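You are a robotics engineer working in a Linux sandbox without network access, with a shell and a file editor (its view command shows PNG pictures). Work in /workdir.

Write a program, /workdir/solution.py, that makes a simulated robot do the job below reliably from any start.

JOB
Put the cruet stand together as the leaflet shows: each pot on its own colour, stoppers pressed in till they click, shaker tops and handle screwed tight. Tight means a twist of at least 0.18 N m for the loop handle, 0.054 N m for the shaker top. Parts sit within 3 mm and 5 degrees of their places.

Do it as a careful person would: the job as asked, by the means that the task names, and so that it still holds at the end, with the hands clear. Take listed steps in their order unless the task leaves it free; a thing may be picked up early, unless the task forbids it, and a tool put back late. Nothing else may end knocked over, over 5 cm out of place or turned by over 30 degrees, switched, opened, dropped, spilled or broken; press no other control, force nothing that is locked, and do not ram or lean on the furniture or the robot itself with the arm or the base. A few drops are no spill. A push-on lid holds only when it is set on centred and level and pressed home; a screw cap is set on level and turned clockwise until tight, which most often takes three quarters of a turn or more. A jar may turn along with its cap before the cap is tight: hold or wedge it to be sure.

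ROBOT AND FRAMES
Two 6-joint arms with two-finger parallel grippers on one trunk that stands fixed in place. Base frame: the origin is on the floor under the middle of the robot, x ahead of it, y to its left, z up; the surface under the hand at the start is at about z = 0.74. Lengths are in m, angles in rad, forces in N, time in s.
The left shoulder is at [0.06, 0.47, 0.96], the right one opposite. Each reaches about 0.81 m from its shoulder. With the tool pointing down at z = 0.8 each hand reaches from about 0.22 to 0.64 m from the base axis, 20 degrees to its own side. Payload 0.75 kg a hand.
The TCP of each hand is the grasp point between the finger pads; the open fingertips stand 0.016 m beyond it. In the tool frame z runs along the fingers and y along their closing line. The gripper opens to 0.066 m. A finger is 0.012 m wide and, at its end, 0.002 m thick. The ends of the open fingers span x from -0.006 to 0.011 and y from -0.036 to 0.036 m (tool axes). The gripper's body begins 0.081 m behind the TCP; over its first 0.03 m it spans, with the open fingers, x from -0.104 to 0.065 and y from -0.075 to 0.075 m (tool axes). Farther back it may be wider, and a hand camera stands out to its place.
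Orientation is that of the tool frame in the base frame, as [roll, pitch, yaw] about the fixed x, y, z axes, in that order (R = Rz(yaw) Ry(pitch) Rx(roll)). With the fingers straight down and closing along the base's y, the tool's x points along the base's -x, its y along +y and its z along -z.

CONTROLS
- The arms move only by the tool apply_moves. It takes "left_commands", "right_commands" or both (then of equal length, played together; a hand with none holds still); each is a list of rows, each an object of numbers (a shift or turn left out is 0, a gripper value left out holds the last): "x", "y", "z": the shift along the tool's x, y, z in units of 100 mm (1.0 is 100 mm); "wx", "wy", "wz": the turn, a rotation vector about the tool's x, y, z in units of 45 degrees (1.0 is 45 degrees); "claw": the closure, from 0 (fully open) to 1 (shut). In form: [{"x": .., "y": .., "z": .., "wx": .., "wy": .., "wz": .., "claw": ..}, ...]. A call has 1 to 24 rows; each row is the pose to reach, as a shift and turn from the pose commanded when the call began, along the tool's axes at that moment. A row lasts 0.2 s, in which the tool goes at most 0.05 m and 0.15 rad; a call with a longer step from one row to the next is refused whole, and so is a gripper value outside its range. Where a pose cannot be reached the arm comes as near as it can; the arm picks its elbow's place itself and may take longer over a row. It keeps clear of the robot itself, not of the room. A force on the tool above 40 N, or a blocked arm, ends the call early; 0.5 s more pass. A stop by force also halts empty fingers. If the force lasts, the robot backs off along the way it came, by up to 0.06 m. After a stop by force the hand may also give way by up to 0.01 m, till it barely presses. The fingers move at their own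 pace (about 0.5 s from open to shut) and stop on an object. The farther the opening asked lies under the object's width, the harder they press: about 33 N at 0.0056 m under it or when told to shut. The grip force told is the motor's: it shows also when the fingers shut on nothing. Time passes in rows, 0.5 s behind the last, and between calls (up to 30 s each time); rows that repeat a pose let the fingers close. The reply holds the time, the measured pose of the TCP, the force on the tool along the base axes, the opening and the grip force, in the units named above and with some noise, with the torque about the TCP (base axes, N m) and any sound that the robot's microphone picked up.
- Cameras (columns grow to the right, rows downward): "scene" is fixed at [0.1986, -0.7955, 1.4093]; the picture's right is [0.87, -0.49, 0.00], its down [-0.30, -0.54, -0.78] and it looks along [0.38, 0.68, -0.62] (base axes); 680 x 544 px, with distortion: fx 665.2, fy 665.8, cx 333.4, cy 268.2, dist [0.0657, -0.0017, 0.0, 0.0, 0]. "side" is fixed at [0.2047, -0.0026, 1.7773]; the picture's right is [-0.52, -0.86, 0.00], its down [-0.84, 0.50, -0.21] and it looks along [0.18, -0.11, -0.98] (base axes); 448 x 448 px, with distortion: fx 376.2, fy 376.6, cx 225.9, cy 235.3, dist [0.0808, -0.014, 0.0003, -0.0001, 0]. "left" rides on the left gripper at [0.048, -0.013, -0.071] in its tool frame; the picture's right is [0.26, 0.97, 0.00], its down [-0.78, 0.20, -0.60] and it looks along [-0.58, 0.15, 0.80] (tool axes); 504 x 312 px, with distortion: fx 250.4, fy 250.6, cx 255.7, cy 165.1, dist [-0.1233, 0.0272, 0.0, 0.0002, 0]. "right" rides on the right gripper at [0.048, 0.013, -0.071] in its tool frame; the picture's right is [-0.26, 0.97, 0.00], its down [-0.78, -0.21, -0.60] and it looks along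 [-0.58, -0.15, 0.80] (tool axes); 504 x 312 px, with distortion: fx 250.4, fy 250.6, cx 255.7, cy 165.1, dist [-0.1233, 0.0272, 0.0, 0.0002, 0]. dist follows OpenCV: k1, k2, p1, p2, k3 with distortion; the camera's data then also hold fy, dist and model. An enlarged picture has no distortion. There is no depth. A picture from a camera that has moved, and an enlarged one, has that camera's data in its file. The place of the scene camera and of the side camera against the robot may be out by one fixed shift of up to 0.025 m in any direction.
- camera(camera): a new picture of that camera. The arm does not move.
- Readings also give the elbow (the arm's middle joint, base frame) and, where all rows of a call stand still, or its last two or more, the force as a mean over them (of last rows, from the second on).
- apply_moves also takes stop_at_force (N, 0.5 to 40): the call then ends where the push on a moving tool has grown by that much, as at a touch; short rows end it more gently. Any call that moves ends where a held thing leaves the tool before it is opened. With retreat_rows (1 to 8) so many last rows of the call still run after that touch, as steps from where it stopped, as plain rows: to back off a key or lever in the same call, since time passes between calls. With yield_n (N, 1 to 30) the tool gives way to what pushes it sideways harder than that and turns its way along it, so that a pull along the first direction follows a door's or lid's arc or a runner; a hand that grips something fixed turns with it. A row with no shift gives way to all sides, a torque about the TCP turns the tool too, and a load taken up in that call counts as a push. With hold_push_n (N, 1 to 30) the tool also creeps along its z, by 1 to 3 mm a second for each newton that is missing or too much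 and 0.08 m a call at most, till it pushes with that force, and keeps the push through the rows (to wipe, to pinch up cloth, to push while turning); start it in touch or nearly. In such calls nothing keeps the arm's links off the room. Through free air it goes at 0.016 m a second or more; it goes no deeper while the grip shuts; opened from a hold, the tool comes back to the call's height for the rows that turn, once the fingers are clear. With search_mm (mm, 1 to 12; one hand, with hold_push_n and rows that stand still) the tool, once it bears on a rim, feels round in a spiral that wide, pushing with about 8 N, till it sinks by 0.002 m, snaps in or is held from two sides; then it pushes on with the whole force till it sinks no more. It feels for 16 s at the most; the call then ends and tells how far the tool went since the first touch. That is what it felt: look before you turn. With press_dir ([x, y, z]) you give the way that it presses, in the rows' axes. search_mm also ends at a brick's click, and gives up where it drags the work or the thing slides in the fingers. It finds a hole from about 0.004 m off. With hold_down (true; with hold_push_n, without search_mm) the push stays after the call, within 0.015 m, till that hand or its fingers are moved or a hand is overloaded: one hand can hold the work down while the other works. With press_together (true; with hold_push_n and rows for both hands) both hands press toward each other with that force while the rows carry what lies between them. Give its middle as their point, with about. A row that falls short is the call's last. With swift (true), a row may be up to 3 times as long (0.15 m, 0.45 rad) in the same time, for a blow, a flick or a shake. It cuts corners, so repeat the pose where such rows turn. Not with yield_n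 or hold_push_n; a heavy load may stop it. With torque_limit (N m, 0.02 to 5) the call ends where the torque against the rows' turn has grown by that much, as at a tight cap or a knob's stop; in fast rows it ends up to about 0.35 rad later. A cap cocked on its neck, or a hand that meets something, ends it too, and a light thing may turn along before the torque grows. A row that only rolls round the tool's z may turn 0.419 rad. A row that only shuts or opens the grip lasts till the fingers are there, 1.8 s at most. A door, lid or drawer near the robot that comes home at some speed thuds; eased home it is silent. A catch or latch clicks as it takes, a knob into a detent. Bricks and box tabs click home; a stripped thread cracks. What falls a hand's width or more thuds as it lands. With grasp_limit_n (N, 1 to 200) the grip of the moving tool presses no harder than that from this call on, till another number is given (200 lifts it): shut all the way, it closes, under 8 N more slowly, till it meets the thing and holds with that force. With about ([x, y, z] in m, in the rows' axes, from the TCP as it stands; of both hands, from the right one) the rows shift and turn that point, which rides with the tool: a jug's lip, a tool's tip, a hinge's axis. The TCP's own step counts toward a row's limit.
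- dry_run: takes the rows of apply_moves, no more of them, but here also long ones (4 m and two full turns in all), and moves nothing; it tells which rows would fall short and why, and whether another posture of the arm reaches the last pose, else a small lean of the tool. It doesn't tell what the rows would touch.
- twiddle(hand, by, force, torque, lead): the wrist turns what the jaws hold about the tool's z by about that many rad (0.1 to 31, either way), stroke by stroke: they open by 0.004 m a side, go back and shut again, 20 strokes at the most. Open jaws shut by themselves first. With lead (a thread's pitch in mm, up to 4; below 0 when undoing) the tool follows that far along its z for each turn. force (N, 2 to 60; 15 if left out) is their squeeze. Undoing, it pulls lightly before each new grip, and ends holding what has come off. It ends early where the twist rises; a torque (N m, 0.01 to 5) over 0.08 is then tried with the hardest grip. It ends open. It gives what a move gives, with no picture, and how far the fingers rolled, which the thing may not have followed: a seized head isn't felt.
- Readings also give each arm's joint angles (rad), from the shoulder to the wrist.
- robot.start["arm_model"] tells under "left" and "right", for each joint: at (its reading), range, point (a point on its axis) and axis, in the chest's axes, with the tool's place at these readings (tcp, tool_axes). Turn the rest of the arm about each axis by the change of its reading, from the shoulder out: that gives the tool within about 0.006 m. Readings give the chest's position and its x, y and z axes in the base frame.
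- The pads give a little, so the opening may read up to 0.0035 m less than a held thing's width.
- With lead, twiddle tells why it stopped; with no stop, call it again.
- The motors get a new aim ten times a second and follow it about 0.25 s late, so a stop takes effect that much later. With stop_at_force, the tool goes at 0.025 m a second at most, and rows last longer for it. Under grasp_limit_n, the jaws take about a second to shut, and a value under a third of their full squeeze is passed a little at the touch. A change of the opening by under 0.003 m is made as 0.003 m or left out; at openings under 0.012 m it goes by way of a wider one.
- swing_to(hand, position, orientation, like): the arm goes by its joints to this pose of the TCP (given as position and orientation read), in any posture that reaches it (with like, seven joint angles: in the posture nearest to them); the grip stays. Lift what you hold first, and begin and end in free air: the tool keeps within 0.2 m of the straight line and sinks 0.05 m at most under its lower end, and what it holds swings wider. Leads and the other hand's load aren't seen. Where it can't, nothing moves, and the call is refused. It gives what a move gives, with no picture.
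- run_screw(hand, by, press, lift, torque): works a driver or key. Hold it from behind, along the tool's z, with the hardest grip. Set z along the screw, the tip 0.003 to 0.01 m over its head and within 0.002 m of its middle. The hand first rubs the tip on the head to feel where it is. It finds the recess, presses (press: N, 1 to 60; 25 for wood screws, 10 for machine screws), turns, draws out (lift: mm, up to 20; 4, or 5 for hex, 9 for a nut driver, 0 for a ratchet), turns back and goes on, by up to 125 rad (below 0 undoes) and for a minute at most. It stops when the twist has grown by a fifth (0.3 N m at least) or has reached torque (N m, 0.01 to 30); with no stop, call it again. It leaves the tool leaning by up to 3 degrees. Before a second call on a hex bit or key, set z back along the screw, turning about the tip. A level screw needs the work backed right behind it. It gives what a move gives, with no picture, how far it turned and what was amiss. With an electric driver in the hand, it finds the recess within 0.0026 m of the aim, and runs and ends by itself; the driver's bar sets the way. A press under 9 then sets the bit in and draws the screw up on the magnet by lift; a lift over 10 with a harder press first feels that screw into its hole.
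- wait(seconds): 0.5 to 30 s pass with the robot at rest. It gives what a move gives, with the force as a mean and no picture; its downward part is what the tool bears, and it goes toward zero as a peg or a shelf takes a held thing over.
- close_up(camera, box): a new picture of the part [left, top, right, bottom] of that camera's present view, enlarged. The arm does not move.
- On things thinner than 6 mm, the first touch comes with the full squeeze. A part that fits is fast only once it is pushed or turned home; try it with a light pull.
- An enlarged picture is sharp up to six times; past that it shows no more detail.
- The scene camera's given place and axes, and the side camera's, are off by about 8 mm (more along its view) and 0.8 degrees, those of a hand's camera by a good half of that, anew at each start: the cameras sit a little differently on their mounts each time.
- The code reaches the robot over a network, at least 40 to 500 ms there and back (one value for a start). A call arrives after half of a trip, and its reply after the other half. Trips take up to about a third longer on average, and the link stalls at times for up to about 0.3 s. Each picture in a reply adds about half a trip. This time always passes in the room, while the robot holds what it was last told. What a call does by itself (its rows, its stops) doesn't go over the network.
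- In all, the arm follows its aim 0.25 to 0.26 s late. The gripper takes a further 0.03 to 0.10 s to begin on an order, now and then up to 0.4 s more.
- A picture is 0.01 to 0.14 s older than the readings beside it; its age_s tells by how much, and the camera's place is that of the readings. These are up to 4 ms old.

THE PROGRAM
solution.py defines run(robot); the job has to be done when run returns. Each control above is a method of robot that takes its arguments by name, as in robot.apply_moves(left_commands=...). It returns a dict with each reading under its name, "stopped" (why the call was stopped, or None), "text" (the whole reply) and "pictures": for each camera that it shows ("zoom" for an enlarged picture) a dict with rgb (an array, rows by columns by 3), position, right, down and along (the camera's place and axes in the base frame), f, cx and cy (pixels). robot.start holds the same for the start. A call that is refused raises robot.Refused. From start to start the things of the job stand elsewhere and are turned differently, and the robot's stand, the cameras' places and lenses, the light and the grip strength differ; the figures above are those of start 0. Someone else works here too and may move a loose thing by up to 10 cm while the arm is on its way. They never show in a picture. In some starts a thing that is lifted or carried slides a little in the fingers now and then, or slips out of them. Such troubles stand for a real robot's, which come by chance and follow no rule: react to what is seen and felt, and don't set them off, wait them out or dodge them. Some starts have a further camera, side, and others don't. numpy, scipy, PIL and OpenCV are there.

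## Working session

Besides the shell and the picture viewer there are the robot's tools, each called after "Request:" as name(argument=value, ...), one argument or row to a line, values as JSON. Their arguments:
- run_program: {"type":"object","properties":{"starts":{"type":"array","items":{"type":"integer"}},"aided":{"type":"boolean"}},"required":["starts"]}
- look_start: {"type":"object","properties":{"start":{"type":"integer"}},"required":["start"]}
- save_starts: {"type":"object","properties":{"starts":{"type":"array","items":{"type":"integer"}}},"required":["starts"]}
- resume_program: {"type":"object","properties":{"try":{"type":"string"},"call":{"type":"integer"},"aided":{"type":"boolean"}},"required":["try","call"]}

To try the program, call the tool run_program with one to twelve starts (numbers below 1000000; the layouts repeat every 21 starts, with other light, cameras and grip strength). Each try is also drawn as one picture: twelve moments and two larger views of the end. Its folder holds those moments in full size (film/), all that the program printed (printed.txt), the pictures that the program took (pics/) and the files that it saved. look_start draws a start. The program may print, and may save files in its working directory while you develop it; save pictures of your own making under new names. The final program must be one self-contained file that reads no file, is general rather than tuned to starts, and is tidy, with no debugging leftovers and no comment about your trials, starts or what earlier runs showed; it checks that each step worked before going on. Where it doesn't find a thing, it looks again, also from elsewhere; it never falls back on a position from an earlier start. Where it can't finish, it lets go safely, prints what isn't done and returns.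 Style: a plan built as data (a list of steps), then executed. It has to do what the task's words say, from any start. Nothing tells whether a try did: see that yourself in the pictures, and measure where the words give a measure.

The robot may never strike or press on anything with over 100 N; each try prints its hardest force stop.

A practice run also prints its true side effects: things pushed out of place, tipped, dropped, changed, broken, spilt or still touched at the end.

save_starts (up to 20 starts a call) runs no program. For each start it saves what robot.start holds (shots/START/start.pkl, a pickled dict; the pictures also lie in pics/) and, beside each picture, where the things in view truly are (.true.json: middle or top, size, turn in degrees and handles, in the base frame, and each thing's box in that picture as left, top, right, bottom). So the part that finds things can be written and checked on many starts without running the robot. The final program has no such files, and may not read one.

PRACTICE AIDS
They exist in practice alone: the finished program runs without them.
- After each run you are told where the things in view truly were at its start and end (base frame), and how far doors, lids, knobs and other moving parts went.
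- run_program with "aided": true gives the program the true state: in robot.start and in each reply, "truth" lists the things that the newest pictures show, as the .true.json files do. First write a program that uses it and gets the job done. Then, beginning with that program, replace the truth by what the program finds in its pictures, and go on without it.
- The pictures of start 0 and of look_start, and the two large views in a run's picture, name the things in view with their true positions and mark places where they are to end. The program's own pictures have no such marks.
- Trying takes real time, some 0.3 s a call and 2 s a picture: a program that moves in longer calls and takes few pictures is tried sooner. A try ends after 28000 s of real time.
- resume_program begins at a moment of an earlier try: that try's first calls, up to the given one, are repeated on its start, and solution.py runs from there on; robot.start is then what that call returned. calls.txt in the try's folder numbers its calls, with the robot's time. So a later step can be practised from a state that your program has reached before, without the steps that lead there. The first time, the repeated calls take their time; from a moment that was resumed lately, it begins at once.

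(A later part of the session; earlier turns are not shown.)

```bash
cd /workdir && cat src/c_shape.py && cat dev/DIM.json
```

```text
from b_arm import *


# -------------------------------------------------------------------- shapes

class Shape:
    """Turned pieces, each a profile of (radius, height) in mm that runs from the foot outward and up.

    A piece is (profile, frame, creases): creases lists the corners that show as a line."""

    def __init__(self, *pieces, lines=(), solids=(), step=1.6):
        self.shiny = False
        rows, cones = [], []
        for profile, frame, creases in pieces:
            profile = np.array(profile, float)
            run = np.diff(profile, axis=0)
            normal = unit(run[:, ::-1] * (1, -1))
            closed = np.allclose(profile[0], profile[-1])
            for i, ((r, z), (dr, dz)) in enumerate(zip(profile, run)):
                cones.append(np.r_[frame[:3, 3], frame[:3, 2], np.array([r, z, dr, dz]) * MM])
                convex = run[i - 1, 0] * dz - run[i - 1, 1] * dr > 0
                if r > 0 and (i or closed) and (convex or i in creases):
                    a = np.linspace(0, 2 * np.pi, int(2 * np.pi * r / step) + 6, endpoint=False)
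                    rows.append(self.edge(frame, a, (r, z), None, normal[i - 1], normal[i], 0, i in creases))
                if normal[i, 0] > 0.05:
                    count = int(round(np.hypot(dr, dz) / step))
                    for t in (np.arange(count) + 0.5) / max(count, 1):
                        rows.append(self.edge(frame, np.arange(48) * np.pi / 24, profile[i] + t * run[i],
                                              unit(run[i]), normal[i], normal[i], np.pi / 48, False))
        for a, b in np.array(lines, float).reshape(-1, 2, 3):
            points = np.linspace(a, b, int(np.linalg.norm(b - a) / step) + 2)[1:-1] * MM
            rows.append(np.hstack([points, np.tile(np.r_[unit(b - a), EZ, EZ, 2], (len(points), 1))]))
        rows = np.vstack(rows)
        self.points, self.tangents, self.faces = rows[:, :3], rows[:, 3:6], rows[:, 6:12].reshape(-1, 2, 3)
        self.crease, self.ruled = rows[:, 12] > 0, rows[:, 12] > 1
        self.levels = (self.faces * self.points[:, None]).sum(2)
        self.cones = np.array(cones)
        self.middle = EZ * (self.points[:, 2].min() + self.points[:, 2].max()) / 2
        self.radius = np.linalg.norm(self.points - self.middle, axis=1).max()
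        walls = self.cones[self.cones[:, 9] > 1.1 * MM]
        self.solids = np.vstack([walls, np.reshape(solids, (-1, 10))])
        self.skin = self.points[np.unique(np.round(self.points / (self.radius / 6)), axis=0, return_index=True)[1]]

    @staticmethod
    def edge(frame, a, at, along, before, after, half, crease):
        def swept(v, angle):
            return np.stack([v[0] * np.cos(angle), v[0] * np.sin(angle), v[1] + 0 * angle], 1) @ frame[:3, :3].T
        tangent = swept((1, 0), a + np.pi / 2) if along is None else swept(along, a)
        return np.hstack([swept(at, a) * MM + frame[:3, 3], tangent, swept(before, a - half),
                          swept(after, a + half), np.full((len(a), 1), crease)])

    def outline(self, eye, up):
        """Points and tangents of the edges that show from eye, in the shape's own frame."""
        facing = self.faces @ eye - self.levels
        front = facing > 0
        marked = (front[:, 0] != front[:, 1]) | (self.crease & front.any(1))
        if self.shiny:
            # Where polished metal mirrors the table it hardly shows; what shows is the part that mirrors the room.
            bright = front & (2 * facing * (self.faces @ up) > ((eye - self.points) @ up)[:, None])
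            marked = (bright[:, 0] != bright[:, 1]) | self.ruled
        pick = np.flatnonzero(marked)
        pick = pick[np.arange(len(pick)) * 0.618034 % 1 * len(pick) < 600]
        pick = pick[~self.hides(eye, self.points[pick] + 0.15 * MM * unit(self.faces[pick].sum(1)))]
        return self.points[pick], self.tangents[pick]

    def rests(self):
        """The poses in which the shape can stay put on the table, with its middle over the origin."""
        section = (self.points - self.middle)[:, ::2]
        hull, poses = section[ConvexHull(section).vertices], []
        for a, b in zip(hull, np.roll(hull, 1, 0)):
            along = unit(b - a)
            down = unit(a - (a @ along) * along)
            if down[0] > -1e-3 and a @ along < -2 * MM and b @ along > 2 * MM:
                poses.append(pose((0, 0, a @ down), EY * np.arctan2(down[0], -down[1])) @ pose(-self.middle))
        return sorted(poses, key=lean)

    def polished(self):
        twin = copy.copy(self)
        twin.shiny = True
        return twin

    def hides(self, eye, points):
        length = np.linalg.norm(points - eye, axis=1)[:, None]
        ray = (points - eye) / length
        start, axis = eye - self.cones[:, :3], self.cones[:, 3:6]
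        r0, z0, dr, dz = self.cones[:, 6:].T
        height, climb = (start * axis).sum(1), ray @ axis.T
        u0, u1 = r0 * dz + dr * (height - z0), dr * climb
        rr, rd, dd = (start ** 2).sum(1) - height ** 2, ray @ start.T - height * climb, 1 - climb ** 2
        a, b, c = dz ** 2 * dd - u1 ** 2, dz ** 2 * rd - u0 * u1, dz ** 2 * rr - u0 ** 2
        flat = np.abs(dz) < 1e-9
        square = np.where(flat, 0, b * b - a * c)
        hit = np.zeros(len(points), bool)
        for sign in (1, -1):
            t = (sign * np.sqrt(np.abs(square)) - b) / np.where(np.abs(a) < 1e-20, 1e-20, a)
            r, z = np.sqrt(np.abs(rr + 2 * t * rd + t * t * dd)) - r0, height + t * climb - z0
            share = (r * dr + z * dz) / (dr * dr + dz * dz)
            hit |= ((square >= 0) & (t > 0) & (t < length - 0.5 * MM) & (np.abs(share - 0.5) <= 0.5)
                    & (np.abs(r * dz - z * dr) < 1e-8)).any(1)
        return hit


def piece(profile, creases=(), at=(0, 0, 0), turn=(0, 0, 0)):
    return profile, pose(np.array(at) * MM, turn), creases


def rod(start, end, radius):
    way = np.subtract(end, start)
    return np.r_[np.array(start) * MM, unit(way), radius * MM, 0, 0, np.linalg.norm(way) * MM]


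def around(index, radius=56.0):
    return radius * np.cos(index * np.pi / 3), radius * np.sin(index * np.pi / 3), 0


def finger_skin():
    """Points on a finger, in the tool frame and counted from its pad."""
    sections = np.array([(-75, -27, 36, 9, 35), (-57, -27, 39, 8, 32), (-48, -25, 30, 8, 29), (-34, -20, 24.5, 6, 22),
                         (-8, -10.5, 15, 4, 11), (16, -4, 7.5, 1.5, 2.5)])
    points = []
    for z in np.r_[-75:-8:9, -8:17:4]:
        back, front, inner, outer = (np.interp(z, sections[:, 0], column) for column in sections.T[1:])
        across = np.interp((0, 0.1, 0.3, 0.55, 0.8, 0.98, 1), (0, 1), (back, front))
        points += [(x, y, z) for x, y in zip(across, np.r_[inner, outer * np.array([0.7, 1, 1, 1, 0.75]), 1.5])]
    return np.array(points) * MM


FINGER_SKIN = finger_skin()
WELLS = ('brown', 'green', 'white', 'yellow', 'black', 'red')
WELL_RADIUS = (22.2, 22.2, 19.2, 19.2, 19.2, 22.2)
DIM = dict(
    base=dict(R=86, h=11.2, c=1.5, rp=4, H=73.6, dr=0, w=1.3, zf=13.3, hr=2),
    gallery=dict(dr=0.1, w=2.6, h=7, ci=1, co=.5, rh=10.2, hh=4.7, hc=1, ch=1, sw=2.2, sh=5),
    collar=dict(r=10, c=.6, h=4.55, hc=2),
    cruet=dict(r=21, c=1.1, z1=66.5, z2=92.5, rn=10.35, cn=1.1, h=6.75, hc=1.5),
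    shaker=dict(r=18, c=1.1, z1=50.9, z2=52.5, rs=16.5, rn=14, cn=.5, h=11, hc=1, H=60.6),
    crock=dict(r=18, c=1.4, cn=.7, h=14.6, hc=1.2),
    liner=dict(r=14, c=1.1, z1=41.5, rf=17.8, cn=.7, h=10.9, hc=1.5),
    lid=dict(rs=10, z1=6.3, r=18, z2=8.5, z3=10.8, rk0=5.4, z4=13.8, rk=6.9, z5=22.7, rt=3.2),
    top=dict(r=17.9, z1=10.5, r2=15.3, z2=16.7, r3=10),
    stopper=dict(rp=6.3, c=1.5, z1=12, z2=15, rf=10.5, rw=8, cf=.7, rh=10, z3=20, z4=31, rt=6.5),
    handle=dict(rf=12, c=.7, z1=5, r1=8.5, r2=6, z2=95, rt=4.5, R=21.5, zc=117),
    rest=dict(L=100, W=26, h=10, x0=-78, x1=-26, x2=25, x3=76, rs=10.5, ri=6.7, hs=20, rp=3.7, hp=32),
)


def build(k, d):
    g = type('g', (), d)
    if k == 'base':
        return Shape(piece([(0, 0), (g.R, 0), (g.R, g.h - g.c), (g.R - g.c, g.h), (0, g.h)]),
                     piece([(g.rp, g.h), (g.rp, g.H - 1), (g.rp - 1, g.H), (0, g.H)]),
                     *[piece([(r + g.dr + g.w, g.zf + g.hr), (r + g.dr, g.zf), (0, g.zf)], (1,), around(i)) for i, r in enumerate(WELL_RADIUS)], step=2.5)
    if k == 'gallery':
        return Shape(piece([(0, 0), (g.rh, 0), (g.rh, 20 - g.ch), (g.rh - g.ch, 20), (g.hh + g.hc, 20), (g.hh, 20 - g.hc), (g.hh, 2)], (5,)),
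                     *[piece([(r, 0), (r + g.w, 0), (r + g.w, g.h - g.co), (r + g.w - g.co, g.h), (r + g.ci, g.h), (r, g.h - g.ci), (r, 0)], (), around(i)) for i, r in enumerate(np.array(WELL_RADIUS) + g.dr)], step=2.5,
                     lines=[carry(spin(EZ, i * np.pi / 3), np.array([(10, y, g.sh), (53 - r, y, g.sh)])) for i, r in enumerate(WELL_RADIUS) for y in (-g.sw, g.sw)],
                     solids=[rod((0, 0, 2.5), np.add(around(i, 36), (0, 0, 2.5)), 2.5) for i in range(6)])
    if k == 'collar':
        return Shape(piece([(0, 0), (g.r - g.c, 0), (g.r, g.c), (g.r, 30 - g.c), (g.r - g.c, 30), (g.h + g.hc, 30), (g.h, 30 - g.hc), (g.h, 2)], (3, 6)), step=1.2)
    if k == 'cruet':
        return Shape(piece([(0, 0), (g.r - g.c, 0), (g.r, g.c), (g.r, g.z1), (g.rn, g.z2), (g.rn, 108 - g.cn), (g.rn - g.cn, 108), (g.h + g.hc, 108), (g.h, 108 - g.hc), (g.h, 80)], (8,)))
    if k == 'shaker':
        return Shape(piece([(0, 0), (g.r - g.c, 0), (g.r, g.c), (g.r, g.z1), (g.rs, g.z2), (g.rn, g.z2), (g.rn, g.H - g.cn), (g.rn - g.cn, g.H), (g.h + g.hc, g.H), (g.h, g.H - g.hc), (g.h, 30)], (9,)))
    if k == 'crock':
        return Shape(piece([(0, 0), (g.r - g.c, 0), (g.r, g.c), (g.r, 52 - g.cn), (g.r - g.cn, 52), (g.h + g.hc, 52), (g.h, 52 - g.hc), (g.h, 4)], (6,)))
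    if k == 'liner':
        return Shape(piece([(0, 0), (g.r - g.c, 0), (g.r, g.c), (g.r, g.z1), (g.rf, g.z1), (g.rf, 51 - g.cn), (g.rf - g.cn, 51), (g.h + g.hc, 51), (g.h, 51 - g.hc), (g.h, 4)], (8,)))
    if k == 'lid':
        return Shape(piece([(0, 0), (g.rs, 0), (g.rs, g.z1), (g.r, g.z1), (g.r, g.z2), (g.rk0, g.z3), (g.rk, g.z4), (g.rk, g.z5), (g.rt, 27), (0, 27)]), step=1.2)
    if k == 'top':
        return Shape(piece([(0, 0), (g.r, 0), (g.r, g.z1), (g.r2, g.z2), (g.r3, 20), (0, 20)], (4,)), step=1.2)
    if k == 'stopper':
        return Shape(piece([(0, 0), (g.rp - g.c, 0), (g.rp, g.c), (g.rp, g.z1), (g.rf - g.cf, g.z1), (g.rf, g.z1 + g.cf), (g.rf, g.z2 - g.cf), (g.rf - g.cf, g.z2), (g.rw, g.z2), (g.rh, g.z3), (g.rh, g.z4), (g.rt, 35), (0, 35)]), step=1)
    if k == 'handle':
        a = np.arange(21) * np.pi / 10
        return Shape(piece([(0, 0), (g.rf - g.c, 0), (g.rf, g.c), (g.rf, g.z1 - g.c), (g.rf - g.c, g.z1), (g.r1, g.z1), (g.r2, g.z2), (0, g.z2)]),
                     piece(np.stack([g.R + g.rt * np.cos(a), g.rt * np.sin(a)], 1).round(9), (), (0, 0, g.zc), EY * np.pi / 2))
    if k == 'rest':
        c = [(g.L, g.W, g.h), (-g.L, g.W, g.h), (-g.L, -g.W, g.h), (g.L, -g.W, g.h)]
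        return Shape(*[piece([(g.rs, g.h), (g.rs, g.hs), (g.ri, g.hs), (g.ri, g.h)], (1, 2), (x, 0, 0)) for x in (g.x1, g.x2, g.x3)],
                     piece([(g.rp, g.h), (g.rp, g.hp), (0, g.hp)], (), (g.x0, 0, 0)), lines=[(c[i - 1], c[i]) for i in range(4)], step=2.5,
                     solids=[rod((-g.L, y, g.h - 4.5), (g.L, y, g.h - 4.5), 5.5) for y in np.linspace(4.5 - g.W, g.W - 4.5, 6)])


import json, os
if os.path.exists('/workdir/dev/DIM.json'):
    for k, v in json.load(open('/workdir/dev/DIM.json')).items():
        DIM[k].update({a: b for a, b in v.items() if a in DIM[k]})
SHAPES = {k: build(k, d) for k, d in DIM.items()}
{"base": {"R": 85.45, "h": 12, "c": 1, "rp": 4.03, "H": 74, "dr": 0.08, "w": 1.3, "zf": 14, "hr": 2.0}, "gallery": {"dr": 0.3, "w": 2.35, "h": 7.5, "ci": 0.58, "co": 0.2, "rh": 10.5, "hh": 4.57, "hc": 0.8, "ch": 0.8, "sw": 2.79, "sh": 7}, "collar": {"r": 10.0, "c": 0.85, "h": 4.6, "hc": 1.3}, "cruet": {"r": 21.07, "c": 0.8, "z1": 69, "z2": 91.6, "rn": 10.95, "cn": 0.6, "h": 7.1, "hc": 0.9}, "shaker": {"r": 18.07, "c": 1.2, "z1": 51.8, "z2": 52.6, "rs": 17.2, "rn": 14.3, "cn": 1, "h": 11.1, "hc": 0.3, "H": 61}, "crock": {"r": 18.07, "c": 1.01, "cn": 0.29, "h": 14.75, "hc": 0.73}, "liner": {"r": 14.1, "c": 1.26, "z1": 42, "rf": 18, "cn": 0.4, "h": 11, "hc": 1.14}, "lid": {"rs": 10.22, "z1": 6.4, "r": 18.07, "z2": 8.9, "z3": 10.98, "rk0": 5.28, "z4": 14.3, "rk": 7.11, "z5": 23.4, "rt": 3.7}, "top": {"r": 18.05, "z1": 10.15, "r2": 15.63, "z2": 16.4, "r3": 10.08}, "stopper": {"rp": 6.35, "c": 1.45, "z1": 11.08, "z2": 14.82, "rf": 10.44, "rw": 7.09, "cf": 0.71, "rh": 10.02, "z3": 20.1, "z4": 30.09, "rt": 6.2}, "handle": {"rf": 12.18, "c": 0.2, "z1": 5.01, "r1": 8.48, "r2": 6.55, "z2": 96.92, "rt": 4.42, "R": 20.95, "zc": 117.16}}
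```

```bash
cd /workdir && cat src/a_math.py src/b_arm.py
```

```text
import copy
import functools

import cv2
import numpy as np
from scipy import ndimage
from scipy.spatial import ConvexHull
from scipy.spatial.transform import Rotation

MM = 0.001
DEG = np.pi / 180
TABLE = 0.74
EX, EY, EZ = np.eye(3)


LOG = []


def log(*a):
    for sink in LOG: sink(*a)


class Trouble(Exception):
    """A step did not work out; the text says what was seen or felt."""


class Lost(Trouble):
    def __init__(self, thing):
        super().__init__('the %s is not where it was expected' % thing.name)
        self.thing = thing


# ------------------------------------------------------------------ geometry

def unit(v):
    v = np.asarray(v, float)
    return v / (np.linalg.norm(v, axis=-1, keepdims=True) + 1e-12)


def wrap(angle):
    return (angle + np.pi) % (2 * np.pi) - np.pi


def pose(shift=(0, 0, 0), turn=(0, 0, 0)):
    """4 x 4 transform(s) from shift(s) and rotation vector(s)."""
    shift, turn = np.broadcast_arrays(np.asarray(shift, float), np.asarray(turn, float))
    T = np.zeros(shift.shape[:-1] + (4, 4))
    T[..., :3, :3] = Rotation.from_rotvec(np.array(turn).reshape(-1, 3)).as_matrix().reshape(T[..., :3, :3].shape)
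    T[..., :3, 3] = shift
    T[..., 3, 3] = 1
    return T


def spin(axis, angle):
    return pose(turn=np.asarray(angle, float)[..., None] * axis)


def nudge(six):
    return pose(six[..., :3], six[..., 3:])


def gap_between(A, B):
    """Shift and rotation vector that lead from A to B, in A's axes."""
    D = np.linalg.inv(A) @ B
    turn = Rotation.from_matrix(D[..., :3, :3].reshape(-1, 3, 3)).as_rotvec()
    return np.concatenate([D[..., :3, 3], turn.reshape(D.shape[:-2] + (3,))], -1)


def carry(T, points):
    return points @ np.swapaxes(T[..., :3, :3], -1, -2) + T[..., None, :3, 3]


def raised(T, height):
    return pose(np.asarray(height, float)[..., None] * EZ) @ T


def heading(v):
    return np.arctan2(v[..., 1], v[..., 0])


def lean(T):
    return np.arccos(np.clip(T[..., 2, 2], -1, 1))


def leeway(T, frame, shifts, turns):
    """Covariance of a nudge of T, from spreads along (mm) and about (degrees) the axes of frame."""
    effect = gap_between(T, frame @ nudge(np.eye(6) * 1e-4) @ np.linalg.inv(frame) @ T) / 1e-4
    spread = np.r_[np.broadcast_to(shifts, 3) * MM, np.broadcast_to(turns, 3) * DEG]
    return effect.T * spread ** 2 @ effect


def tool_pose(point, azimuth, tilt=0.0, roll=0.0):
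    """Fingers down, swung by tilt toward azimuth; with no roll the camera is on the trailing side."""
    return pose(point) @ spin(EZ, azimuth) @ spin(EY, np.pi - np.asarray(tilt)) @ spin(EZ, roll)


# ---------------------------------------------------------------- kinematics

SHOULDER = {'left': np.array([0.06, 0.47, 0.96]), 'right': np.array([0.06, -0.47, 0.96])}
JOINT_SIGN = {'left': np.array([-1, 1, 1, -1, 1, -1]), 'right': np.ones(6)}
UPPER_ARM, ELBOW_CRANK, FOREARM, HAND = 0.30585, 0.19595, 0.3, 0.1997
JOINT_LOW = np.array([-2.0, -1.6, 0.2, -2.8, -1.7, -2.82])
JOINT_HIGH = np.array([2.0, 1.17, 2.55, 2.8, 2.05, 2.82])


def forward(shoulder, q):
    """Tool pose, and each joint's axis and a point on it."""
    q = np.asarray(q, float)
    waist = pose(shoulder, q[..., :1] * EZ)
    upper = waist @ spin(EY, q[..., 1] + ELBOW_CRANK)
    elbow = upper @ pose(UPPER_ARM * EZ, (q[..., 2:3] - ELBOW_CRANK) * EY)
    forearm = elbow @ pose(FOREARM * EZ, q[..., 3:4] * EZ)
    wrist = forearm @ spin(EY, q[..., 4])
    tool = wrist @ pose(HAND * EZ, q[..., 5:] * EZ)
    links = (waist, 2), (upper, 1), (elbow, 1), (forearm, 2), (wrist, 1), (tool, 2)
    return tool, np.stack([T[..., :3, k] for T, k in links], -2), np.stack([T[..., :3, 3] for T, _ in links], -2)


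def refine(shoulder, q, T):
    """Rounded joint readings, sharpened by the tool pose T that was read with them."""
    tool, axes, points = forward(shoulder, q)
    J = np.hstack([np.cross(axes, tool[:3, 3] - points), axes])
    miss = (gap_between(tool, T).reshape(2, 3) @ tool[:3, :3].T).ravel()
    weighted = J * np.repeat([100, 3], 3)
    return q + np.linalg.solve(weighted @ J.T + 0.5 * np.eye(6), weighted @ miss)


def inverse(shoulder, T):
    """Joint angles with the elbow up and the wrist bent forward; the elbow reads 0 where T is too far."""
    w = T[..., :3, 3] - HAND * T[..., :3, 2] - shoulder
    cosine = ((w * w).sum(-1) - UPPER_ARM ** 2 - FOREARM ** 2) / (2 * UPPER_ARM * FOREARM)
    bend = np.arccos(np.clip(cosine, -1, 1))
    waist = heading(w)
    upper = (np.arctan2(np.hypot(w[..., 0], w[..., 1]), w[..., 2])
             - np.arctan2(FOREARM * np.sin(bend), UPPER_ARM + FOREARM * np.cos(bend)))
    M = spin(EY, -upper - bend) @ spin(EZ, -waist) @ T
    return np.stack([waist, upper - ELBOW_CRANK, np.where(cosine < 1, bend + ELBOW_CRANK, 0),
                     np.arctan2(M[..., 1, 2], M[..., 0, 2]), np.arccos(np.clip(M[..., 2, 2], -1, 1)),
                     np.arctan2(M[..., 2, 1], -M[..., 2, 0])], -1)
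from a_math import *


GIVE = np.array([0.3, 0.19, 0.28, 0.4, 0.4, 0]) * DEG


def camera_frame(picture):
    axes = np.stack([picture['right'], picture['down'], picture['along']], 1)
    return pose(picture['position'], Rotation.from_matrix(axes).as_rotvec())


class Arm:
    """One arm, driven in true joint angles, with its sag and joint play taken out of the commands."""

    def __init__(self, robot, side):
        self.robot, self.side = robot, side
        self.errors = np.zeros(15)
        self.slack, self.trim = np.zeros(6), np.zeros(6)
        self.read(robot.start)
        self.first_picture = robot.start['pictures'][side]
        self.told_mount = np.linalg.inv(forward(SHOULDER[side], self.reading)[0]) @ camera_frame(self.first_picture)
        self.load, self.hold, self.sent = None, np.eye(4), self.reading

    def read(self, reply):
        side = self.side
        T = pose(reply[side + '_position'], Rotation.from_euler('xyz', reply[side + '_orientation']).as_rotvec())
        self.reading = refine(SHOULDER[side], np.delete(reply[side + '_joint angles'], 2) * JOINT_SIGN[side], T)
        self.gap = reply[side + '_finger_gap']
        self.force = np.array(reply[side + '_force'])
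        self.reply = reply

    @property
    def offset(self):
        return self.errors[:6]

    @property
    def shoulder(self):
        return SHOULDER[self.side] + self.errors[6:9]

    @property
    def mount(self):
        return self.told_mount @ nudge(self.errors[9:])

    @property
    def q(self):
        return self.reading + self.offset

    @property
    def tool(self):
        return self.place(self.q)

    def place(self, q):
        return forward(self.shoulder, q)[0]

    def solve(self, T):
        return inverse(self.shoulder, T)

    def aim(self, q, slack):
        """The command under which the joints come to rest at the reading q."""
        wrist, tip = np.linalg.norm(forward(np.zeros(3), q)[2][4:, :2], axis=1)
        droop = 2.16 * wrist + 0.8 * tip - 0.28
        sag = np.array([0, droop, 0.58, 0, 1.5 * (tip - wrist), 0])
        play = np.array([0.27, 0.18 + 0.48 * droop, 0.38, 0.1, 0.06, 0.22])
        return q + (play * slack - sag) * DEG

    def call(self, name, **arguments):
        reply = getattr(self.robot, name)(**arguments)
        self.read(reply)
        return reply

    def follow(self, path, step=0.04, claw=None, rest=0, pressed=False, strain=None, **options):
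        """Go through these joint angles; returns why the robot stopped early, if it did.

        A pressed arm is held back by something, so its command is not where its readings suggest."""
        q, slack, legs = self.sent if pressed else self.reading, self.slack, []
        last = first = self.aim(q, slack)
        for goal in np.reshape(path, (-1, 6)) - self.offset:
            way = goal - q if strain is None else strain
            slack = np.where(np.abs(way) > 0.04 * DEG, np.sign(way), slack)
            line = self.place(np.linspace(q, goal, 9))
            pace = np.linalg.norm(gap_between(line[:-1], line[1:]).reshape(-1, 2, 3), axis=2).max(0) * 8
            for between in np.linspace(q, goal, int(max(pace[0] / step, pace[1] / 0.135)) + 2)[1:]:
                command = self.aim(between, slack)
                hop = np.linalg.norm(gap_between(*self.place([last, command])).reshape(2, 3), axis=1)
                legs += [(c, slack) for c in np.linspace(last, command, int(max(hop / (0.049, 0.148))) + 2)[1:]]
                last = command
            q = goal
        legs, self.sent = legs + legs[-1:] * rest, q
        while legs:
            batch, legs = legs[:24], legs[24:]
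            moves = gap_between(self.place(first), self.place([c for c, _ in batch]))
            first, self.slack = batch[-1]
            stopped = self.rows(moves, claw, **options)
            if stopped:
                return stopped
        return None

    def rows(self, moves, claw=None, **options):
        scaled = np.reshape(moves, (-1, 6)) / np.repeat([0.1, np.pi / 4], 3)
        rows = [dict(zip(('x', 'y', 'z', 'wx', 'wy', 'wz'), map(float, row))) for row in scaled]
        if claw is not None:
            rows = [dict(row, claw=float(claw)) for row in rows]
        return self.call('apply_moves', **{self.side + '_commands': rows}, **options)['stopped']

    def line(self, goal, step=0.02, **options):
        """Straight to this pose of the tool."""
        start = self.place(self.sent + self.offset) if options.get('pressed') else self.tool
        way = gap_between(start, goal)
        count = int(max(np.linalg.norm(way[:3]) / step, np.linalg.norm(way[3:]) / 0.12)) + 1
        path = self.solve(start @ nudge(np.linspace(0, 1, count + 1)[1:, None] * way))
        return self.follow(np.unwrap(np.vstack([self.q, path]), axis=0)[1:], step * 1.2, **options)

    def settle(self, goal, point, within, tries=3):
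        """Bring a point that rides with the tool over where it would be with the tool at goal.

        The big joints have much play, so the last millimetres are made up without turning them back."""
        point = np.append(point, 1)
        for attempt in range(tries):
            now = self.tool
            miss, turn = ((goal - now) @ point)[:3], now[:3, :3] @ gap_between(now, goal)[3:]
            if np.linalg.norm(miss * (1, 1, 0.6)) > 3.5 * MM or np.linalg.norm(turn) > 1.6 * DEG:
                self.line(goal)
            elif np.linalg.norm(miss[:2]) > within:
                _, axes, points = forward(self.shoulder, self.q)
                weights = 1 / np.r_[np.array([0.3, 0.3, 2]) * MM, [0.8 * DEG] * 3]
                J = np.hstack([np.cross(axes, (now @ point)[:3] - points), axes]) * weights
                for _ in range(3):
                    change = np.linalg.solve(J @ J.T + np.eye(6) / (1.2 * DEG) ** 2, J @ (np.r_[miss, turn] * weights))
                    J[:3] *= (change * self.slack >= 0)[:3, None]
                self.follow(self.q + 0.75 * change)
            else:
                break
        return ((goal - self.tool) @ point)[:3]

    def lift(self, height, step=0.02, **options):
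        return self.line(raised(self.tool, height), step, **options)

    def roll(self, angle, pace, **options):
        """Turn the last joint alone; what the arm presses with stays on."""
        moves = np.linspace(0, angle, int(abs(angle) / pace) + 2)[1:, None] * np.eye(6)[5]
        stopped = self.rows(moves, **options)
        self.sent = np.append(self.sent[:5], self.reading[5])
        return stopped

    def press(self, goal, newtons):
        """Bear straight down with about this force, keeping the tool over goal and turned like it."""
        now = self.tool
        level = self.q + wrap(self.solve(raised(goal, now[2, 3] - goal[2, 3])) - self.q)
        _, axes, points = forward(self.shoulder, self.q)
        strain = GIVE * (np.cross(axes, now[:3, 3] - points) @ (-newtons * EZ))
        self.trim += 0.6 * (level - self.q)
        return self.follow(level + strain + self.trim, 0.006, pressed=True, strain=strain)

    def relax(self):
        """Stop pressing: bring the command back to where the arm is."""
        self.rows(gap_between(self.place(self.aim(self.sent, self.slack)), self.place(self.aim(self.reading, 0))))
        self.sent, self.slack, self.trim = self.reading, np.zeros(6), np.zeros(6)

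    def jaws(self, gap, **options):
        self.rows(np.zeros(6), np.clip(1 - gap / 0.066, 0, 1), **options)
```

```bash
cd /workdir && cat src/d_view.py
```

```text
from c_shape import *


# -------------------------------------------------------------------- vision

class View:
    """A hand camera's picture, with the joint readings and finger gap it was taken at."""

    def __init__(self, picture, arm, reading=None):
        self.arm, self.gap = arm, arm.gap
        self.rgb = picture['rgb']
        self.size = np.array(self.rgb.shape[1::-1])
        self.focal = np.array([picture['f'], picture.get('fy', picture['f'])])
        self.centre = np.array([picture['cx'], picture['cy']])
        self.bend = np.array(picture.get('dist', (0, 0))[:2])
        told = camera_frame(picture) @ np.linalg.inv(arm.told_mount)
        self.reading = refine(SHOULDER[arm.side], arm.reading, told) if reading is None else reading
        self.refresh()

    def refresh(self):
        self.tool = self.arm.place(self.reading + self.arm.offset)
        self.frame = self.tool @ self.arm.mount
        self.eye = self.frame[:3, 3]
        self.blind = np.zeros(self.size[::-1], np.uint8)
        for sign in (1, -1):
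            corners = carry(self.tool, (FINGER_SKIN + (0, self.gap / 2, 0)) * (1, sign, 1))
            rings = self.project(corners).astype(np.int32).reshape(-1, 7, 2)[2:]
            for hull in map(cv2.convexHull, np.hstack([rings[:-1], rings[1:]])):
                cv2.fillConvexPoly(self.blind, hull, 1)
                cv2.polylines(self.blind, [hull], True, 1, int(self.focal[0] * 0.026))
        return self

    def project(self, points):
        q = (points - self.eye) @ self.frame[:3, :3]
        flat = q[..., :2] / np.maximum(q[..., 2:], 0.2 * np.abs(q[..., :2]).sum(-1, keepdims=True) + 1e-6)
        r2 = np.minimum((flat ** 2).sum(-1, keepdims=True), 2)
        return flat * (1 + self.bend[0] * r2 + self.bend[1] * r2 ** 2) * self.focal + self.centre

    def pixel(self, point):
        """The length that a pixel spans at this point."""
        return max((point - self.eye) @ self.frame[:3, 2], 0.02) / self.focal[0]

    def clear(self, uv, border=3):
        """Which pixels lie in the picture and off the fingers."""
        cell = np.clip(uv, 0, self.size - 1).astype(int)
        inside = ((uv >= border) & (uv < self.size - 1 - border)).all(-1)
        return inside & (self.blind[cell[..., 1], cell[..., 0]] == 0)

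    @functools.lru_cache(40)
    def tones(self, shiny):
        """The picture with colour stressed over brightness; for polished metal, hardly anything but colour."""
        if shiny:
            mix = np.array([(-260, 350, -90), (-50, -50, 100), (3, 3, 3)], np.float32)
            return cv2.transform(np.log(cv2.GaussianBlur(self.rgb.astype(np.float32), (0, 0), 0.6) + 20), mix)
        return cv2.transform(self.rgb.astype(np.float32), 2 * np.eye(3) - 1.4 / 3)

    def tints(self):
        """A blurred picture of red over green, blue over green, and brightness, as logarithms."""
        soft = np.log(cv2.GaussianBlur(self.rgb.astype(np.float32), (0, 0), self.focal[0] / 160) + 12)
        red, green, blue = cv2.split(soft)
        return np.dstack([red - green, blue - green, green - np.median(green[self.blind == 0])])

    def merit(self, points):
        """How well the points are seen: best from near by and from above, and not at all behind a finger."""
        rays = points - self.eye
        return self.clear(self.project(points), 5) * (rays[..., 2] / (rays ** 2).sum(-1)) ** 2 * self.focal[0] / 5e3

    def unhidden(self, points, others):
        free = np.ones(len(points), bool)
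        for shape, T in others:
            rays, middle = unit(points - self.eye), carry(T, shape.middle[None])[0] - self.eye
            near = np.flatnonzero(free & (middle @ middle - (rays @ middle) ** 2 < shape.radius ** 2))
            if len(near):
                back = np.linalg.inv(T)
                free[near] = ~shape.hides(carry(back, self.eye[None])[0], carry(back, points[near]))
        return free

    def outline(self, shape, T, others=()):
        points, tangents = shape.outline((self.eye - T[:3, 3]) @ T[:3, :3], T[2, :3])
        free = self.unhidden(carry(T, points), others)
        return points[free], tangents[free]

    def trace(self, T, points, tangents):
        """Pixels and edge normals of an outline."""
        uv = self.project(carry(T, points))
        return uv, unit(self.project(carry(T, points + 0.1 * MM * tangents)) - uv)[:, ::-1] * (1, -1)

    def motion(self, T, points):
        """How the points' pixels move with the six freedoms of T."""
        moved = carry(T @ nudge(np.eye(6) * 1e-5), points)
        return np.moveaxis(self.project(moved) - self.project(carry(T, points)), 0, -1) / 1e-5


def sample(image, uv):
    return cv2.remap(image, uv.astype(np.float32), None, cv2.INTER_LINEAR, borderMode=cv2.BORDER_REPLICATE)


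def edge_field(image):
    """Each pixel's edge direction as a doubled angle, of length near 1 on a clear edge."""
    smooth = cv2.GaussianBlur(image.astype(np.float32), (0, 0), 0.8)
    gx, gy = cv2.Sobel(smooth, -1, 1, 0, scale=1 / 8), cv2.Sobel(smooth, -1, 0, 1, scale=1 / 8)
    xx, yy, xy = (cv2.transform(a * b, np.ones((1, 3))) for a, b in ((gx, gx), (gy, gy), (gx, gy)))
    return np.dstack([xx - yy, 2 * xy]) / (xx + yy + 40)[..., None]


def slide(view, shape, poses, doubt, reach, others=()):
    """Shift each pose's outline over the picture by up to reach; returns (score, pose), best first."""
    middle = carry(poses[0], shape.middle[None])
    pixel = view.pixel(middle[0])
    scale = min(1, pixel / max(0.6 * MM, shape.radius / 60))
    size, shift = int(shape.radius / pixel * scale * 1.35) + 4, int(reach / pixel * scale) + 1
    origin = view.project(middle)[0]
    line = np.arange(-size - shift, size + shift + 1) / scale
    grid = np.dstack(np.meshgrid(line, line)) + origin
    patch = sample(cv2.GaussianBlur(view.tones(shape.shiny), (0, 0), 0.45 / scale), grid)
    clear = view.clear(grid).astype(np.float32)
    field = cv2.GaussianBlur(edge_field(patch) * clear[..., None], (0, 0), 0.8)
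    lever = np.hstack([np.eye(3), np.cross(np.eye(3), shape.middle).T])
    play = poses[0][:3, :3] @ lever @ doubt @ lever.T @ poses[0][:3, :3].T
    J = (view.project(middle + 1e-5 * np.eye(3)) - origin).T / 1e-5
    lift = play @ J.T @ np.linalg.inv(J @ play @ J.T + 1e-3 * np.eye(2))
    found = []
    for T in poses:
        points, tangents = view.outline(shape, T, others)
        if len(points) < 12:
            continue
        uv, normal = view.trace(T, points, tangents)
        col, row = np.clip(np.round((uv - origin) * scale).astype(int) + size, 0, 2 * size).T
        stencil, angle = np.zeros((2 * size + 1, 2 * size + 1, 3), np.float32), 2 * heading(normal)
        np.add.at(stencil, (row, col), np.stack([np.cos(angle), np.sin(angle), 1 + 0 * angle], 1))
        shown = cv2.matchTemplate(clear, stencil[..., 2].copy(), cv2.TM_CCORR)
        score = cv2.matchTemplate(field, stencil[..., :2].copy(), cv2.TM_CCORR) / (0.7 * shown + 0.3 * len(uv))
        _, best, _, where = cv2.minMaxLoc(score)
        want = view.project(carry(T, shape.middle[None]))[0] + (np.array(where) - shift) / scale
        for _ in range(3):
            T = pose(lift @ (want - view.project(carry(T, shape.middle[None]))[0])) @ T
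        found.append((best, T))
    return sorted(found, key=lambda entry: -entry[0])


def nearest_edges(image, uv, normal, reach, blur):
    """Distance along each normal to the most likely edge, and how clear that edge is (0 to 1)."""
    pace = blur / 2
    t = np.arange(-int(reach / pace) - 6, int(reach / pace) + 7) * pace
    tangent = normal[:, ::-1] * (1, -1)
    across = uv[:, None] + normal[:, None] * t[:, None]
    left, middle, right = (sample(image, across + tangent[:, None] * k * blur) for k in (-1.5, 0, 1.5))
    slope = ndimage.gaussian_filter1d((left + middle + right) / 3, 1.6, axis=1, order=1) * 2
    askew = np.linalg.norm(ndimage.gaussian_filter1d(right - left, 1.6, axis=1), axis=2) / 3
    strength = np.linalg.norm(slope, axis=2)
    inner = strength[:, 1:-1]
    peak = (inner > strength[:, :-2]) & (inner >= strength[:, 2:]) & (np.abs(t[1:-1]) <= reach)
    clarity = inner ** 2 / (inner ** 2 + 2 * askew[:, 1:-1] ** 2 + 12)
    merit = peak * clarity * inner ** 0.4 * np.exp(-(t[1:-1] / reach) ** 2)
    rows, best = np.arange(len(uv)), merit.argmax(1)
    a, b, c = (strength[rows, best + k] for k in range(3))
    offset = t[best + 1] + pace * np.clip(0.5 * (a - c) / np.minimum(a - 2 * b + c, -1e-6), -0.5, 0.5)
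    return offset, (peak * clarity)[rows, best]


class Fit:
    """A shape's pose drawn onto the edges of a picture, held near a prior with the given covariance."""

    def __init__(self, view, shape, T, doubt, others=(), prior=None, reach=2.5 * MM):
        prior, image, firmness = T if prior is None else prior, view.tones(shape.shiny), np.linalg.inv(doubt)
        pixel = view.pixel(carry(T, shape.middle[None])[0])
        blur, finest = max(1, 0.22 * MM / pixel), max(2.2, 0.55 * MM / pixel)
        self.view, self.pose, self.support, self.share = view, T, 0, 0
        self.weight, self.pull = np.zeros((6, 6)), np.zeros(6)
        for turn, span in enumerate(np.geomspace(max(reach / pixel, finest), finest, 6)):
            if turn % 3 == 0:
                points, tangents = view.outline(shape, T)
                free = view.unhidden(carry(T, points), others)
            uv, normal = view.trace(T, points, tangents)
            use = free & view.clear(uv)
            if use.sum() < 12:
                return
            offset, clarity = nearest_edges(image, uv[use], normal[use], span, blur)
            J = np.einsum('nij,ni->nj', view.motion(T, points[use]), normal[use])
            noise = (span / 3) ** 2 * max(1, use.sum() / 40)
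            change, drift = np.zeros(6), gap_between(prior, T)
            for _ in range(4):
                weight = clarity / (1 + ((offset - J @ change) / (0.45 * span)) ** 2) ** 2 / noise
                normal_matrix, pull = J.T * weight @ J, J.T * weight @ offset
                change = np.linalg.solve(normal_matrix + firmness, pull - firmness @ drift)
            T = T @ nudge(change)
        self.pose, self.weight, self.pull = T, normal_matrix, pull - normal_matrix @ change
        self.share = use.mean()
        self.support = np.mean(clarity * np.exp(-((offset - J @ change) / (0.7 * finest)) ** 2))
        self.detail = points[use], uv[use], normal[use], offset - J @ change, weight * noise, J


def triangulate(views, shape, T, doubt, others, reaches=(4 * MM, 2 * MM)):
    """The pose that suits several pictures at once, its covariance, and how well their edges support it."""
    prior = T
    for reach in reaches:
        firmness = np.linalg.inv(doubt)
        pull = firmness @ gap_between(T, prior)
        for fit in [Fit(view, shape, T, doubt, others, prior, reach) for view in views]:
            soften = np.linalg.inv(np.eye(6) + fit.weight * np.repeat([0.6 * MM, 0.4 * DEG], 3) ** 2)
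            firmness = firmness + soften @ fit.weight
            pull = pull + soften @ (fit.weight @ gap_between(T, fit.pose) + fit.pull)
        T = T @ nudge(np.linalg.solve(firmness, pull))
    checks = [Fit(view, shape, T, np.diag(np.repeat([0.5 * MM, 0.3 * DEG], 3) ** 2), others, None, MM) for view in views]
    shown = sum(fit.share for fit in checks)
    return T, np.linalg.inv(firmness), sum(fit.support * fit.share for fit in checks) / (shown + 0.2)


TINTS = {'green': (-0.32, -0.36, -0.25), 'brown': (0.31, -0.22, -0.6), 'red': (0.8, -0.1, -0.75),
         'yellow': (0.2, -0.78, -0.15), 'blue': (-0.13, 0.44, -0.9), 'white': (0.02, -0.05, 0.1),
         'black': (0.01, -0.05, -0.9), 'metal': (0.01, -0.06, 0), 'wood': (0.28, -0.42, -0.1)}


def tinted(views, points, colour):
    """How well the pictures agree (0 to 1) that these points lie in something of this colour."""
    usual = np.array(TINTS[colour])
    firmness = np.linalg.inv(np.diag([0.07, 0.08, 0.3]) ** 2 + np.outer(usual, usual) * 0.3 ** 2)
    total, weight = 0, 0.02
    for view in views:
        off = sample(view.tints, view.project(points)[None])[0] - usual
        merit = view.merit(points)
        total, weight = total + merit * np.exp(-(off @ firmness * off).sum(1) / 8), weight + merit
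    return total / weight


class Atlas:
    """Pictures laid together onto level planes, where the edges that truly lie at that height add up."""

    def __init__(self, views, cell=2 * MM):
        self.views, self.cell, self.layers = views, cell, {}
        coarse = [np.arange(low, high, 8 * cell) for low, high in ((0.17, 0.84), (-0.66, 0.72))]
        self.grid = np.stack(np.meshgrid(*coarse, TABLE, indexing='ij'), -1)[:, :, 0]
        self.corner = self.grid[0, 0] - (3.5 * cell, 3.5 * cell, 0)

    def layer(self, height):
        if height not in self.layers:
            total = np.zeros((8 * self.grid.shape[0], 8 * self.grid.shape[1], 3), np.float32)
            for view in self.views:
                points = self.grid + height * EZ
                merit = view.merit(points).astype(np.float32)
                if merit.max() > 0.03:
                    part = ndimage.find_objects(ndimage.binary_dilation(merit > 0.03).astype(int))[0]
                    uv, merit = (cv2.resize(a[part], None, fx=8, fy=8) for a in (view.project(points), merit))
                    blur = 0.4 * self.cell / view.pixel(points[part].mean((0, 1)))
                    field = edge_field(sample(cv2.GaussianBlur(view.tones(False), (0, 0), blur), uv))
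                    weight = (merit * view.clear(uv, 4))[..., None]
                    total[tuple(slice(8 * s.start, 8 * s.stop) for s in part)] += np.dstack([field * weight, weight])
            self.layers[height] = cv2.GaussianBlur(total[..., :2] / (total[..., 2:] + 0.15), (0, 0), 0.7)
        return self.layers[height]

    def peaks(self, shape, poses, count):
        """Shift each pose over the table; returns the best scores and poses, one for each place."""
        size, best, which = int(shape.radius / self.cell) + 2, -1, 0
        for index, T in enumerate(poses):
            points, tangents = shape.outline((10 * EZ - T[:3, 3]) @ T[:3, :3], T[2, :3])
            points, angle = carry(T, points), -2 * heading(tangents @ T[:3, :3].T)
            cells, score = np.round(points[:, :2] / self.cell).astype(int) + size, 0
            steps = np.round(4 * np.log(points[:, 2].clip(6 * MM) + 0.012))
            for step in np.unique(steps):
                own, stencil = steps == step, np.zeros((2 * size + 1, 2 * size + 1, 2), np.float32)
                np.add.at(stencil, tuple(cells[own].T), np.stack([np.cos(angle[own]), np.sin(angle[own])], 1))
                if own.mean() > 0.08:
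                    field = self.layer(round(points[own, 2].mean() / 0.004) * 0.004)
                    field = cv2.copyMakeBorder(field, *[size] * 4, cv2.BORDER_CONSTANT)
                    score = score + cv2.matchTemplate(field, stencil, cv2.TM_CCORR) / len(points)
            best, which = np.maximum(best, score), np.where(score > best, index, which)
        cells = np.argwhere(best == cv2.dilate(best, np.ones((9, 9))))
        cells = cells[np.argsort(-best[tuple(cells.T)])[:count]]
        shifts = self.corner + np.pad(cells * self.cell, ((0, 0), (0, 1)))
        return best[tuple(cells.T)], pose(shifts) @ np.array(poses)[which[tuple(cells.T)]]


# --------------------------------------------------------------- calibration

class Spot:
    """Where a thing lies, for as long as it is not moved."""

    def __init__(self, T, spread):
        self.pose, self.prior, self.spread = T, T, np.array(spread, float)
        self.doubt = np.diag(self.spread ** 2)


class Rig:
    """Joint offsets, camera mounts and all spots, solved together from every fit so far."""

    def __init__(self, arms):
        self.arms, self.sights = arms, []
        # Errors that turn the hand leave the TCP nearly in place, so some of them go together.
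        ties = np.eye(15)
        ties[0, 3], ties[6, [1, 2, 4]], ties[7, 3], ties[8, [1, 2]] = 0.315, (-0.18, -0.35, -0.2), 0.04, -0.26
        spread = np.r_[np.array([0.15, 0.3, 0.4, 3.5, 2.5, 3.5]) * DEG, np.array([1.3, 1.7, 1.4, 4, 4, 7]) * MM,
                       [0.35 * DEG] * 3]
        self.prior = np.kron(np.eye(2), ties.T / spread ** 2 @ ties)
        self.doubt = np.linalg.inv(self.prior)

    def add(self, spot, fit):
        view = fit.view
        floor = np.repeat([0.15 * MM + 0.0006 * np.linalg.norm(fit.pose[:3, 3] - view.eye), 0.15 * DEG], 3)
        soften = np.linalg.inv(np.eye(6) + fit.weight * floor ** 2)
        weight = soften @ fit.weight
        shift = np.linalg.solve(fit.weight + np.diag(np.repeat([0.02, 0.3], 3) ** -2.), fit.pull)
        self.sights.append((spot, view.arm.side, view.reading, np.linalg.inv(view.frame) @ fit.pose, weight, shift))

    def solve(self, rounds=2):
        spots = list({id(sight[0]): sight[0] for sight in self.sights}.values())
        index = np.array([spots.index(sight[0]) for sight in self.sights])
        sides, readings, seen, weights, shifts = (np.array([sight[k] for sight in self.sights]) for k in range(1, 6))
        poses, priors = np.array([s.pose for s in spots]), np.array([s.prior for s in spots])
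        firmness = np.array([s.spread for s in spots]) ** -2.
        for _ in range(rounds):
            J, miss = np.zeros((len(index), 6, 30)), np.zeros((len(index), 6))
            for k, arm in enumerate(self.arms):
                own = np.flatnonzero(sides == arm.side)
                if len(own):
                    tool, axes, points = forward(arm.shoulder, readings[own] + arm.offset)
                    camera, T = tool @ arm.mount, poses[index[own]]
                    lens = np.swapaxes(camera[:, :3, :3], 1, 2)
                    turn = np.concatenate([axes, 0 * lens, 0 * lens, lens], 1)
                    pivot = np.concatenate([points, np.repeat(camera[:, None, :3, 3], 9, 1)], 1)
                    move = np.cross(turn, T[:, None, :3, 3] - pivot)
                    move[:, 6:9], move[:, 9:12] = np.eye(3), lens
                    twist = np.concatenate([move @ T[:, :3, :3], turn @ T[:, :3, :3]], 2)
                    J[own, :, 15 * k:15 * k + 15] = -np.swapaxes(twist, 1, 2)
                    miss[own] = gap_between(camera @ seen[own], T) - shifts[own]
            errors, drift = np.concatenate([arm.errors for arm in self.arms]), gap_between(priors, poses)
            trust = np.ones(len(index))
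            for _ in range(5):
                W = weights * trust[:, None, None]
                WJ, Wm = W @ J, np.einsum('nij,nj->ni', W, miss)
                own, link, pull = firmness[:, :, None] * np.eye(6), np.zeros((len(spots), 6, 30)), firmness * drift
                for total, terms in ((own, W), (link, WJ), (pull, Wm)):
                    np.add.at(total, index, terms)
                own = np.linalg.inv(own)
                through = (own @ link).reshape(-1, 30)
                self.doubt = np.linalg.inv(J.reshape(-1, 30).T @ WJ.reshape(-1, 30) + self.prior
                                           - link.reshape(-1, 30).T @ through)
                change = -self.doubt @ (J.reshape(-1, 30).T @ Wm.ravel() + self.prior @ errors
                                        - through.T @ pull.ravel())
                moves = -np.einsum('nij,nj->ni', own, pull + link @ change)
                left = miss + J @ change + moves[index]
                self.misfit = np.einsum('ni,nij,nj->n', left, weights, left)
                trust = 1 / (1 + self.misfit / 10)
            poses = poses @ nudge(moves)
            for arm, part in zip(self.arms, change.reshape(2, -1)):
                arm.errors += part
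        for spot, T, doubt in zip(spots, poses, own):
            spot.pose, spot.doubt = T, doubt
```

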